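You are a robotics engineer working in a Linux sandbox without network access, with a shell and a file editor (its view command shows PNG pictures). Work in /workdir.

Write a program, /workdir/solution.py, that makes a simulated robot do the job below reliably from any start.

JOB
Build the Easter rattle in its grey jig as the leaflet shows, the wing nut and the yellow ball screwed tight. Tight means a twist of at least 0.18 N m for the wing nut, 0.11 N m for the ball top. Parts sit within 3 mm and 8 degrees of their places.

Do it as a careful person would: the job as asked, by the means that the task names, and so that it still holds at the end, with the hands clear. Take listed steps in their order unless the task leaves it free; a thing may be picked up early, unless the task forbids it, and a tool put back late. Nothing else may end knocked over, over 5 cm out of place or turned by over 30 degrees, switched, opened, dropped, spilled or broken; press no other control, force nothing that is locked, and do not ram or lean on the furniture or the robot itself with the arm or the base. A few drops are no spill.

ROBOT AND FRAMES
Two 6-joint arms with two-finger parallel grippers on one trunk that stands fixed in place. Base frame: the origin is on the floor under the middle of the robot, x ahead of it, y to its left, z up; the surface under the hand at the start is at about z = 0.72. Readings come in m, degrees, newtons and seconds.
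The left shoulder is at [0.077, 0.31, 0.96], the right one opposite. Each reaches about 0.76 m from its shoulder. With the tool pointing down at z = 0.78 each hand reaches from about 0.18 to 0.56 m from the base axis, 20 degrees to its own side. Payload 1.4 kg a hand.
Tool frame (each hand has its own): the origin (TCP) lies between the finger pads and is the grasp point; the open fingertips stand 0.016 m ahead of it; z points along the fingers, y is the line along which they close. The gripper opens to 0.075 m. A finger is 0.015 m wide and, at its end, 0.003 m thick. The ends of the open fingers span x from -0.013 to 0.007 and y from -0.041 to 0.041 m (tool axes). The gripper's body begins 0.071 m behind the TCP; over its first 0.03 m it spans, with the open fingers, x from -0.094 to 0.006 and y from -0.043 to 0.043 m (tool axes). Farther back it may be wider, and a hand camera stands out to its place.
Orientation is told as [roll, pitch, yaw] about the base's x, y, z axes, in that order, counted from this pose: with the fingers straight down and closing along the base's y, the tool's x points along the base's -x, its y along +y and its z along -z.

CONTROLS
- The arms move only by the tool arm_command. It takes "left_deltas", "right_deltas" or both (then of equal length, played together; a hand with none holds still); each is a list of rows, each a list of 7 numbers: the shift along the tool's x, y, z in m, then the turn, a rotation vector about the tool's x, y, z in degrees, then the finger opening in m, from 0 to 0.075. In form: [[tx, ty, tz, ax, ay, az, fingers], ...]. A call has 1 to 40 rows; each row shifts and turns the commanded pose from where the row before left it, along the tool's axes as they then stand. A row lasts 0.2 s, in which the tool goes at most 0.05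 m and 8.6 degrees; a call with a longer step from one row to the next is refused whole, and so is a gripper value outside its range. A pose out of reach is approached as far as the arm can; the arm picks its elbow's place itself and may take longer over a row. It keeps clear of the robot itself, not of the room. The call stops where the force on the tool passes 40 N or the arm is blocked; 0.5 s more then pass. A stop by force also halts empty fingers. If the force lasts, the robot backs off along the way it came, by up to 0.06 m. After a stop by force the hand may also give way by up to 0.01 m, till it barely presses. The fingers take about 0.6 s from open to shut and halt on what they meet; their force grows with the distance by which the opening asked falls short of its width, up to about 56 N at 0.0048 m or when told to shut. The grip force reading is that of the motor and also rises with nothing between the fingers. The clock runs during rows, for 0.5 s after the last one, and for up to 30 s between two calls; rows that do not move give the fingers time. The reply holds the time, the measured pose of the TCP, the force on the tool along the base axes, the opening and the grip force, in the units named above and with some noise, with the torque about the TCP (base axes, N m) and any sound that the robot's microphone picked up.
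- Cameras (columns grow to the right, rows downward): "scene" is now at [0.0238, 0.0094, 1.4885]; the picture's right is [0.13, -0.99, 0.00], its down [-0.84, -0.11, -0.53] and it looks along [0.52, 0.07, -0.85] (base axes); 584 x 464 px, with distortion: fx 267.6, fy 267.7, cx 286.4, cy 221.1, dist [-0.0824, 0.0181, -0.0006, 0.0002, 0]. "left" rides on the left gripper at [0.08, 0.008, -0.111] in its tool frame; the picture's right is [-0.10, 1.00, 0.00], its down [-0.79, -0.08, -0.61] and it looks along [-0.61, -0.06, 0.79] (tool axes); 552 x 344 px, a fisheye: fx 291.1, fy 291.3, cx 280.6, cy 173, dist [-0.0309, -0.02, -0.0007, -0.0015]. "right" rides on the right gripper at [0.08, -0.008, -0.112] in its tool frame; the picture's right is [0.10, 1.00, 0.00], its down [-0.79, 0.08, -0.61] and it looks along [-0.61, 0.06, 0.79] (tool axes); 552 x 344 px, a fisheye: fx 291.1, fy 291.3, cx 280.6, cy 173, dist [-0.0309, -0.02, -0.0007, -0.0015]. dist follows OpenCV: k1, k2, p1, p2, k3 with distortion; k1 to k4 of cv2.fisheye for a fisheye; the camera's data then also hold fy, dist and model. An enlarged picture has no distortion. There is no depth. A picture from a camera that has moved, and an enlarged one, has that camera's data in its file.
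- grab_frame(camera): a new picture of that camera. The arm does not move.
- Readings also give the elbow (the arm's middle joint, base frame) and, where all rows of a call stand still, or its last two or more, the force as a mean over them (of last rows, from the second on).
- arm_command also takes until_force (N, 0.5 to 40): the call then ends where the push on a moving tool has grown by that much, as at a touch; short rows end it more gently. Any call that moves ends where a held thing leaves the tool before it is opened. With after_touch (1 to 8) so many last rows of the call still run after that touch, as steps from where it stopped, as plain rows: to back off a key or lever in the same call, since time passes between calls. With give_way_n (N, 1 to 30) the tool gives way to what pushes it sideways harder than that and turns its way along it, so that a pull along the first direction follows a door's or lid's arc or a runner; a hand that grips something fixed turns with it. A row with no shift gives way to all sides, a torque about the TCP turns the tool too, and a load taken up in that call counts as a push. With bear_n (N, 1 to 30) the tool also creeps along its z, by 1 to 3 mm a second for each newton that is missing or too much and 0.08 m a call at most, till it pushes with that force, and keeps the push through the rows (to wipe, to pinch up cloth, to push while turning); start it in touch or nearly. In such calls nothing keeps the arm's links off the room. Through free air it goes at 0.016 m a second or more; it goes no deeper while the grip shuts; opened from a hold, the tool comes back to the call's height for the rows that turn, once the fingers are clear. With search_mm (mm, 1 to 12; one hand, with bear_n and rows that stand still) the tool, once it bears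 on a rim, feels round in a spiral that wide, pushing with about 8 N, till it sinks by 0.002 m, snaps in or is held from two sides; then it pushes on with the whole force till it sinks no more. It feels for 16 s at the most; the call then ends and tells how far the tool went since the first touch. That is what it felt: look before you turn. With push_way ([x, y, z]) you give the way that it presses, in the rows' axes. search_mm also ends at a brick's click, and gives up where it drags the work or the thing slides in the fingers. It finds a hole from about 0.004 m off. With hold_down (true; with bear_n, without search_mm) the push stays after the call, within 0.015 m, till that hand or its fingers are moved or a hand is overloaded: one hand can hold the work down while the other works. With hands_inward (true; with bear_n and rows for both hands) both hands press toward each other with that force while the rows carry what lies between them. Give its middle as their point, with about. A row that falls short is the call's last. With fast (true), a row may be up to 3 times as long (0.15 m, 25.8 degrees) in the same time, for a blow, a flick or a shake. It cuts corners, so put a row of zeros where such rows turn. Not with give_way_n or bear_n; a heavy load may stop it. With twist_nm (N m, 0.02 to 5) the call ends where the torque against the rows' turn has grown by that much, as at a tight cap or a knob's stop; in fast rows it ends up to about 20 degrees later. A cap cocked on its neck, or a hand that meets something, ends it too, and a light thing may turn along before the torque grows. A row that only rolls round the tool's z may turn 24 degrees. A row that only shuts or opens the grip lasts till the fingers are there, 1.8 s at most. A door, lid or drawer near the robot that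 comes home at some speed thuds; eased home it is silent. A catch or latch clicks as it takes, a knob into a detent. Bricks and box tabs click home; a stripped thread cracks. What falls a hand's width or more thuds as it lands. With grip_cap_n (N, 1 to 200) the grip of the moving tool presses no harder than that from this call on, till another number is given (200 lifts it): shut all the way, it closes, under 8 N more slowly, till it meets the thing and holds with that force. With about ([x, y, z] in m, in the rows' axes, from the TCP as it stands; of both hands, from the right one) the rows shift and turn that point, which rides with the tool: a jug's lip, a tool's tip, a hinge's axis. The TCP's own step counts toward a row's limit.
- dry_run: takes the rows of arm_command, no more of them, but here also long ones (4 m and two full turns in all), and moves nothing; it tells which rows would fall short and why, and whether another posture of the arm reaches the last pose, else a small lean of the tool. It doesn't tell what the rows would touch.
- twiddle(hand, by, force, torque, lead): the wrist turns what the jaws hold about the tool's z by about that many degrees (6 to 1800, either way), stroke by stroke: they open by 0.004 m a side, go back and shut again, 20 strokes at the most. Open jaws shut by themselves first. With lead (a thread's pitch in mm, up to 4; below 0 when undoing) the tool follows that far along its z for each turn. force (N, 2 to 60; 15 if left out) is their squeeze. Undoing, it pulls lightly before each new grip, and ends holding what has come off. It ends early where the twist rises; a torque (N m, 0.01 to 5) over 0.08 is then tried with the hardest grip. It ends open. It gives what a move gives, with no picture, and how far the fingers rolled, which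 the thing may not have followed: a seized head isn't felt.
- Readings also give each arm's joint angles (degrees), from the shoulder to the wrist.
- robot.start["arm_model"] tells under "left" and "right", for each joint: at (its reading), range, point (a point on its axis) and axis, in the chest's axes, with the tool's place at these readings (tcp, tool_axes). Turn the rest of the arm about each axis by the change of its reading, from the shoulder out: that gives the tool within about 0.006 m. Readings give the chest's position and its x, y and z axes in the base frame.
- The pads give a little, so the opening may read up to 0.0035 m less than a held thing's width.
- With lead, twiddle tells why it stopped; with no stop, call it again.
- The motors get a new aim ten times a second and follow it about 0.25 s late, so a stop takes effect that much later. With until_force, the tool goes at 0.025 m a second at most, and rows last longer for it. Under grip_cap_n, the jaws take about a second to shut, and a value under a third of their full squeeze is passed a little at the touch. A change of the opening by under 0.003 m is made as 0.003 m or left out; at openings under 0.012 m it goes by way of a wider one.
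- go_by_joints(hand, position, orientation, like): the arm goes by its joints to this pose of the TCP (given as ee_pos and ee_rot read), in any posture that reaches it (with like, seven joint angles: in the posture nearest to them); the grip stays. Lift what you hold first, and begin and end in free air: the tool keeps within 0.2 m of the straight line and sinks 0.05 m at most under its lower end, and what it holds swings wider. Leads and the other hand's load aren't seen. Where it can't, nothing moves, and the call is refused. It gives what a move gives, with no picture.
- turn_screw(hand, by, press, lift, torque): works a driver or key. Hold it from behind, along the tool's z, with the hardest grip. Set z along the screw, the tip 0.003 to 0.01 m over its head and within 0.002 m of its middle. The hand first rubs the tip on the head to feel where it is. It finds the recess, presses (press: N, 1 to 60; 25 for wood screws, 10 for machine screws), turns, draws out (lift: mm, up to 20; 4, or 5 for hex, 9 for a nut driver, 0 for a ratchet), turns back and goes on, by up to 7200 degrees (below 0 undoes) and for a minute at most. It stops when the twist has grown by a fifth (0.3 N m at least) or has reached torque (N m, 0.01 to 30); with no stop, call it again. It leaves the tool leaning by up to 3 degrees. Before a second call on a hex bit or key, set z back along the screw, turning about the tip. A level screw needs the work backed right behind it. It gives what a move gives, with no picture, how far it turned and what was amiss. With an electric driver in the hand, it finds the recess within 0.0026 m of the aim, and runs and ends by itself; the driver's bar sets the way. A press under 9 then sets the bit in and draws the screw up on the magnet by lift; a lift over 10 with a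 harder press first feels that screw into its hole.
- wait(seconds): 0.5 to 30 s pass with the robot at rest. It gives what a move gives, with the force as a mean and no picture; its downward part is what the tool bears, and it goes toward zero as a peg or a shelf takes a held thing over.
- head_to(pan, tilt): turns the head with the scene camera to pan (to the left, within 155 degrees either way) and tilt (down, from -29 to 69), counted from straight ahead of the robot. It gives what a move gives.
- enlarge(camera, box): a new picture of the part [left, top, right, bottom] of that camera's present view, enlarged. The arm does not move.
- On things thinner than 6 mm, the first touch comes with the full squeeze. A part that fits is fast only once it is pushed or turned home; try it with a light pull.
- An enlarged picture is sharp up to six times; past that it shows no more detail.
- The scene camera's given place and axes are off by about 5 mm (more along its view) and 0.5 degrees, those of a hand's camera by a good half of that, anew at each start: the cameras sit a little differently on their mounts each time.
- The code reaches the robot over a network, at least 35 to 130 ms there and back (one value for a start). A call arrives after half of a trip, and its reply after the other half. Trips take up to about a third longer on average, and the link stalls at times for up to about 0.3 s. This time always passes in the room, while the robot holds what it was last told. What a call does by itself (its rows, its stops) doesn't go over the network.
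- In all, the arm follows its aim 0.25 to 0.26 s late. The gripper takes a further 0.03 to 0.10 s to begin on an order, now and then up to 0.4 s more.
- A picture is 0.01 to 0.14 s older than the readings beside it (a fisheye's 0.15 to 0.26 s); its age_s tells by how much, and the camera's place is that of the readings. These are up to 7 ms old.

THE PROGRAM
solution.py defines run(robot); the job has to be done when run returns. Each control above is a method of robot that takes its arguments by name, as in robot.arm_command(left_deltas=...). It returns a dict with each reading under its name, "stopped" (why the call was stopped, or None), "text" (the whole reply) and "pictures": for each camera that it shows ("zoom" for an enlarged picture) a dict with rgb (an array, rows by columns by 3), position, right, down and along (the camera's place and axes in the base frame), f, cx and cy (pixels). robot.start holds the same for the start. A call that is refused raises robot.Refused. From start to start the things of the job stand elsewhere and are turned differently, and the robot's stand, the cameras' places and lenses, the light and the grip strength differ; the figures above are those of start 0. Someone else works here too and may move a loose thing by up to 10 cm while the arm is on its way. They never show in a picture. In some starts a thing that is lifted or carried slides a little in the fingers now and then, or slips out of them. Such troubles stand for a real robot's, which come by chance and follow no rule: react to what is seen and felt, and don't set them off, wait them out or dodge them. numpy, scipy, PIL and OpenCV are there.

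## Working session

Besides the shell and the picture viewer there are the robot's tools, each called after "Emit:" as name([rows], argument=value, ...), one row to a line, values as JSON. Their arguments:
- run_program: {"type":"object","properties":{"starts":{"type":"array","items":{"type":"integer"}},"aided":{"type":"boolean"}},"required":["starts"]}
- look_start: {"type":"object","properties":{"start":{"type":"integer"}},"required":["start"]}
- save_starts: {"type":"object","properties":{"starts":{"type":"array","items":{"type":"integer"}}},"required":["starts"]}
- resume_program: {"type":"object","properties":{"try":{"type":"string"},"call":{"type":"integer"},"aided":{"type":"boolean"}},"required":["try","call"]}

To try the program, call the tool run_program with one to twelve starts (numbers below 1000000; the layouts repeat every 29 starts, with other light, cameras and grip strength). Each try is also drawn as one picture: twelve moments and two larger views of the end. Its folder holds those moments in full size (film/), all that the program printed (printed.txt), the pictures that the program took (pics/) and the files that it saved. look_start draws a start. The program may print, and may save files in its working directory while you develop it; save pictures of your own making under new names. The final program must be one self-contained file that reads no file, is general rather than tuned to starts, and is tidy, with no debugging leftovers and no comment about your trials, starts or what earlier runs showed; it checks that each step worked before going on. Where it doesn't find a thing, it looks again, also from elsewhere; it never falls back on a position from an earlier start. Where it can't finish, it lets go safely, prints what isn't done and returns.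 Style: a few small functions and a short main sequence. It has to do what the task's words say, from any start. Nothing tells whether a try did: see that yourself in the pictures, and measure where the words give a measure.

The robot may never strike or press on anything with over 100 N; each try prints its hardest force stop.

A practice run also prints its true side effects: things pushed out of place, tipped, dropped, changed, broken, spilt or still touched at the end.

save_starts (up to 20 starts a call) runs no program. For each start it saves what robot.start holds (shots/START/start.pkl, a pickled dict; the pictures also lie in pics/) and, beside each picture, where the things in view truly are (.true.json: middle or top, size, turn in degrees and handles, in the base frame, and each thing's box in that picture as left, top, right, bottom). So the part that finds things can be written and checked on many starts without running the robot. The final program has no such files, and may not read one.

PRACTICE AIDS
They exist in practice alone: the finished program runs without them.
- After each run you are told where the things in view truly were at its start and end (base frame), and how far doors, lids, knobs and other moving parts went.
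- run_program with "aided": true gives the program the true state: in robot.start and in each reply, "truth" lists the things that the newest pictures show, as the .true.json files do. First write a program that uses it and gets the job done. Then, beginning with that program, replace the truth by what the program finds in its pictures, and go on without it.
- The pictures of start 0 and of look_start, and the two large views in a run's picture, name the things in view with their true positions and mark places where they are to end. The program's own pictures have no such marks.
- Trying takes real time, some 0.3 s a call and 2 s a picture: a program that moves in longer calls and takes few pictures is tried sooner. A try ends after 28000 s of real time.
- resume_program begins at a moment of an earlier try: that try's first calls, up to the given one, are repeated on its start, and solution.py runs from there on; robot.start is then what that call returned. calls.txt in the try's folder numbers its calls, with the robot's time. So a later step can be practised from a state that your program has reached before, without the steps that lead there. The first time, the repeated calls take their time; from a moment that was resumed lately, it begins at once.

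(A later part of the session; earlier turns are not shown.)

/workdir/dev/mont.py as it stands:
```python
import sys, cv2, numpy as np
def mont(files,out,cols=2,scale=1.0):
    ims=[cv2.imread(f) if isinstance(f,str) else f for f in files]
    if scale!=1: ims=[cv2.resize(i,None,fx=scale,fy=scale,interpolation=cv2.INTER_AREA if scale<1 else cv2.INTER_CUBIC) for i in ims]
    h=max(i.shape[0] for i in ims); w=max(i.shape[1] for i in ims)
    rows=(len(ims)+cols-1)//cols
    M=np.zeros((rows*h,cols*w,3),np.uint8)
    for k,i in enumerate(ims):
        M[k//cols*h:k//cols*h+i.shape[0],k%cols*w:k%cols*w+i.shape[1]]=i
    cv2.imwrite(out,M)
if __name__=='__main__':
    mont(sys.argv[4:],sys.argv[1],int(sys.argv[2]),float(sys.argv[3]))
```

```bash
cd /workdir; cat > dev/showshots.py <<'EOF'
import sys,pickle,cv2
from mont import mont
S=pickle.load(open(sys.argv[1],'rb')); idx=eval(sys.argv[2]); ims=[]
for i in idx:
    im=S[i]['rgb'][...,::-1].copy(); cv2.putText(im,f"{i} {S[i]['tag']} f{S[i]['f']:.0f}",(5,18),0,0.6,(255,0,255),2); ims.append(im)
mont(ims,sys.argv[3],int(sys.argv[4]),float(sys.argv[5]))
EOF
python3 -c "
import pickle
S=pickle.load(open('runs/004_start0/shots.pkl','rb')); print([(i,s['tag']) for i,s in enumerate(S)])"
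python3 dev/showshots.py runs/004_start0/shots.pkl '[0,2,4,6,7,8,9,11,13]' /tmp/a.png 3 1;python3 dev/showshots.py runs/004_start0/shots.pkl '[14,15,16,17,18,21,22,24,26]' /tmp/b.png 3 1
```

```text
[(0, 'painted'), (1, 'painted'), (2, 'plain'), (3, 'plain'), (4, 'pins'), (5, 'pins'), (6, 'pins'), (7, 'pins'), (8, 'ball'), (9, 'ball'), (10, 'cog'), (11, 'cog'), (12, 'cog'), (13, 'cog'), (14, 'nut'), (15, 'nut'), (16, 'nut'), (17, 'nut'), (18, 'block'), (19, 'block'), (20, 'block'), (21, 'block'), (22, 'jig'), (23, 'jig'), (24, 'jig'), (25, 'socket'), (26, 'socket'), (27, 'socket'), (28, 'jig'), (29, 'rack'), (30, 'reed'), (31, 'reed'), (32, 'reed'), (33, 'handle'), (34, 'handle'), (35, 'handle'), (36, 'handle'), (37, 'handletop'), (38, 'handletop'), (39, 'handletop'), (40, 'jig'), (41, 'jig'), (42, 'pillar'), (43, 'pillar')]
```

View /tmp/a.png

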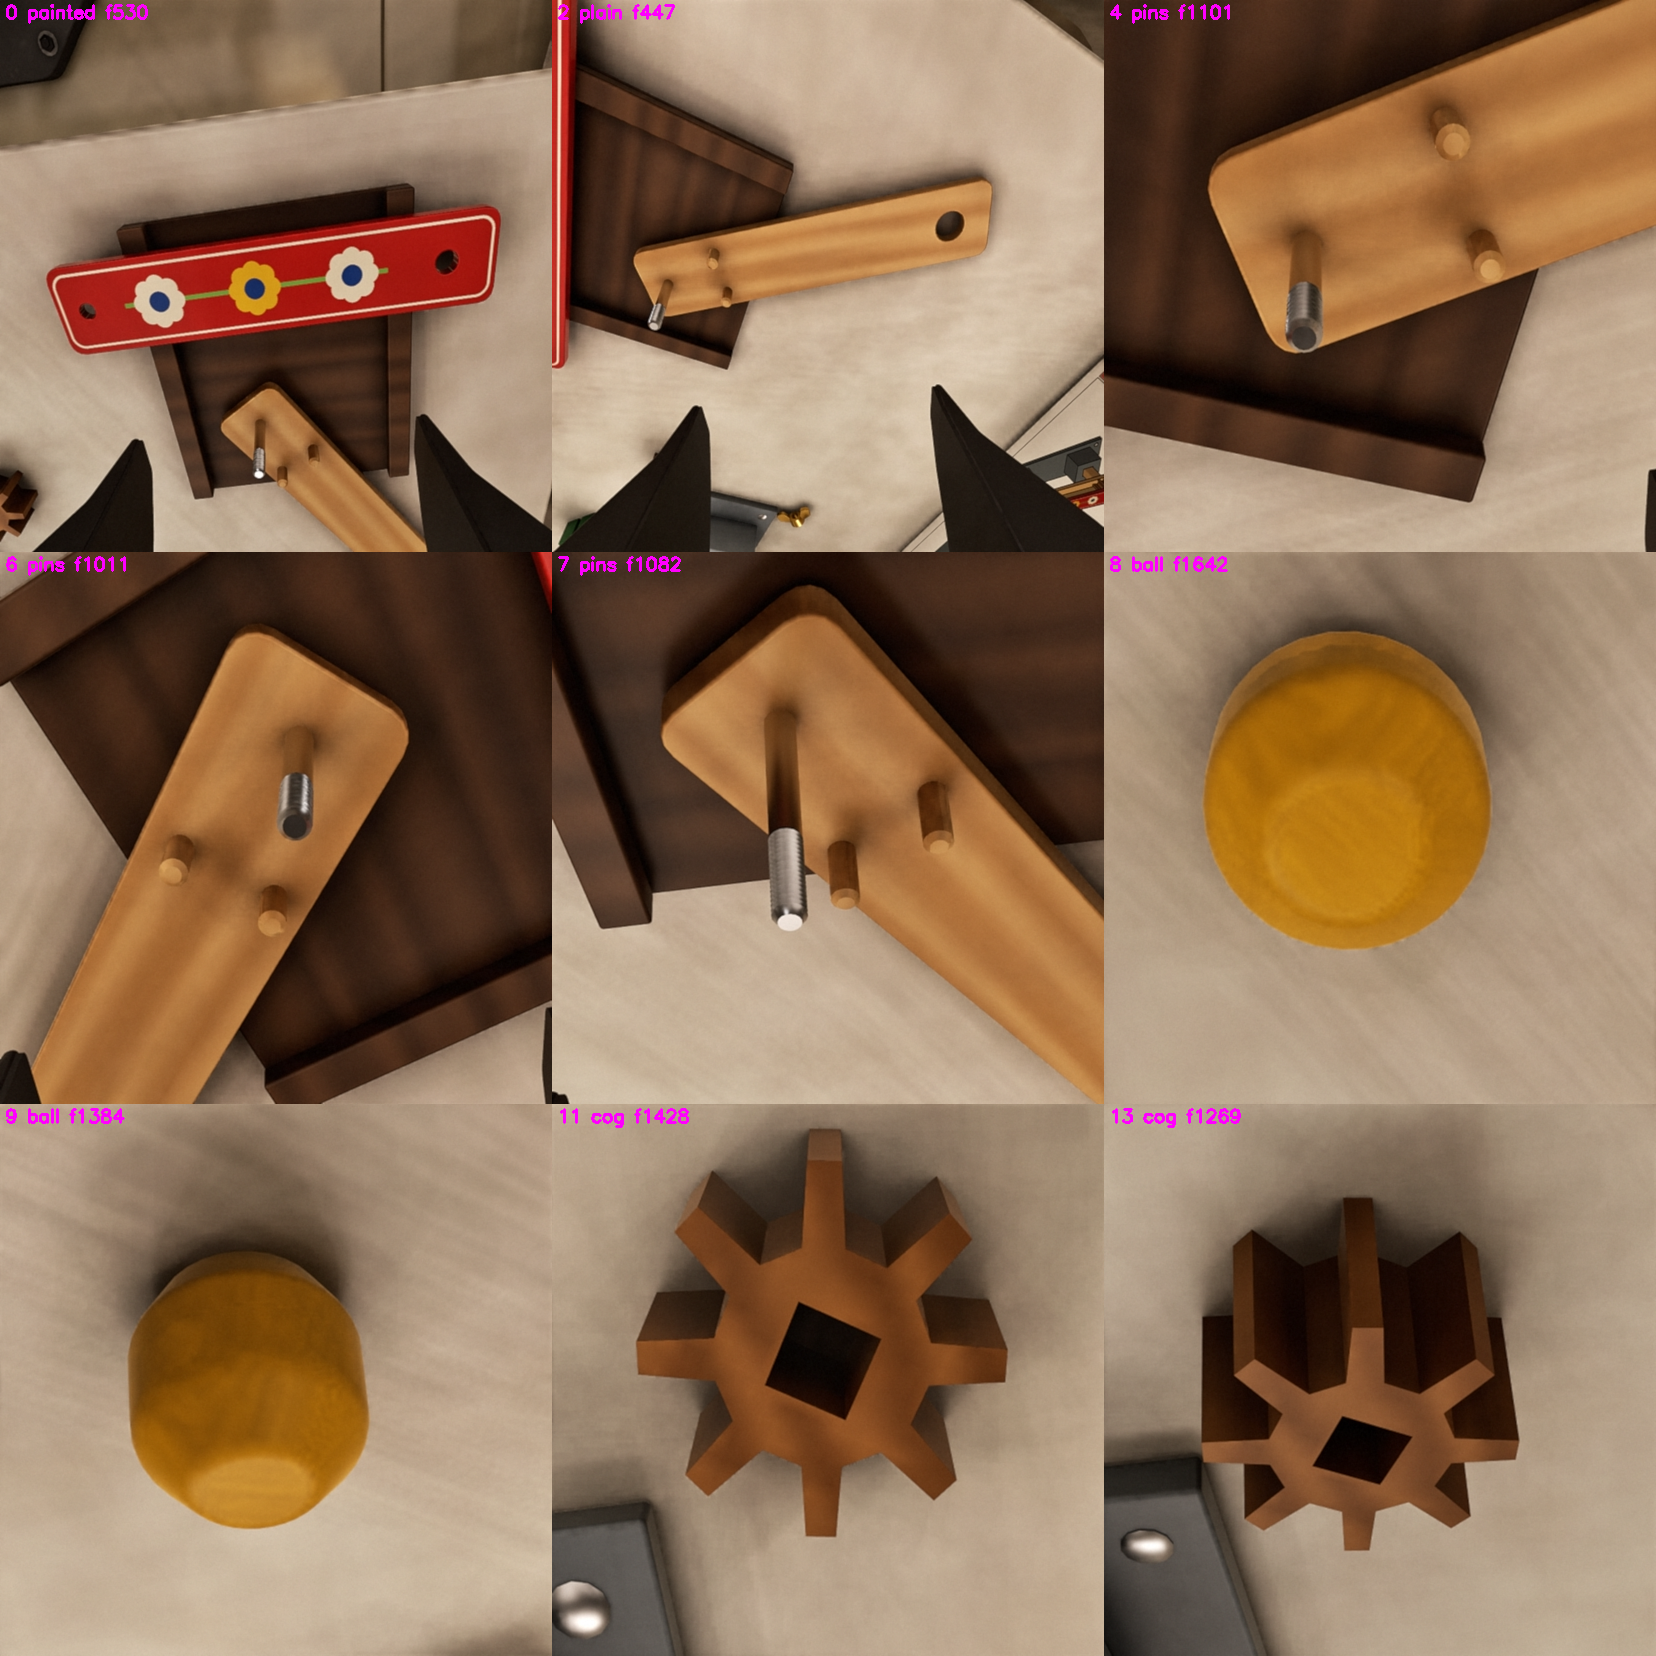

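View /tmp/b.png

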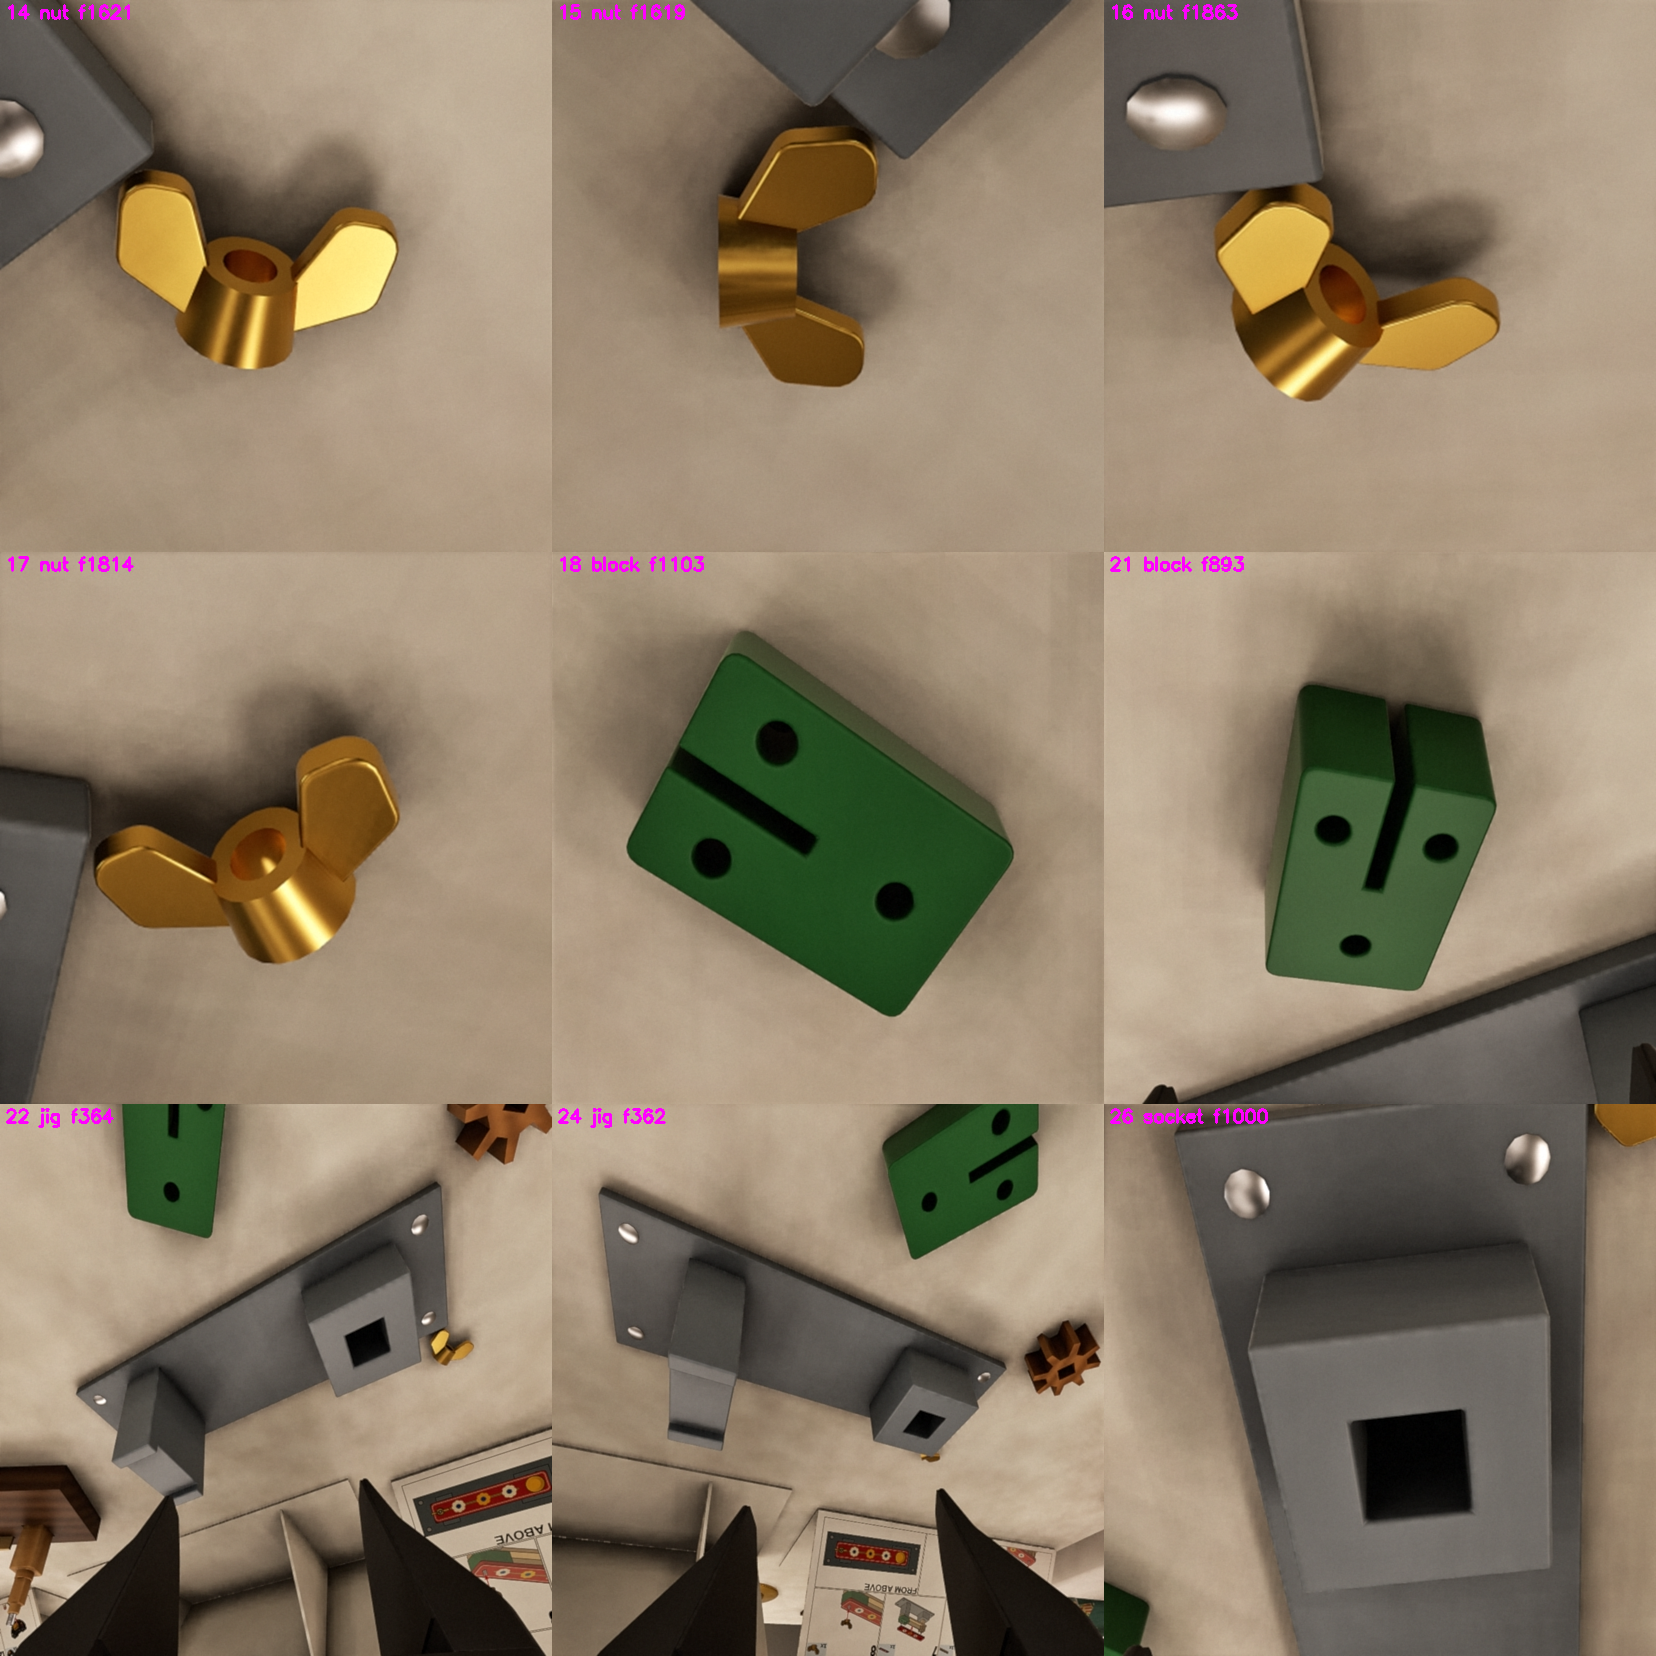

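```bash
cd /workdir; python3 dev/showshots.py runs/004_start0/shots.pkl '[29,30,32,34,35,38,39,42,43]' /tmp/a.png 3 1
```

```text
(no output)
```

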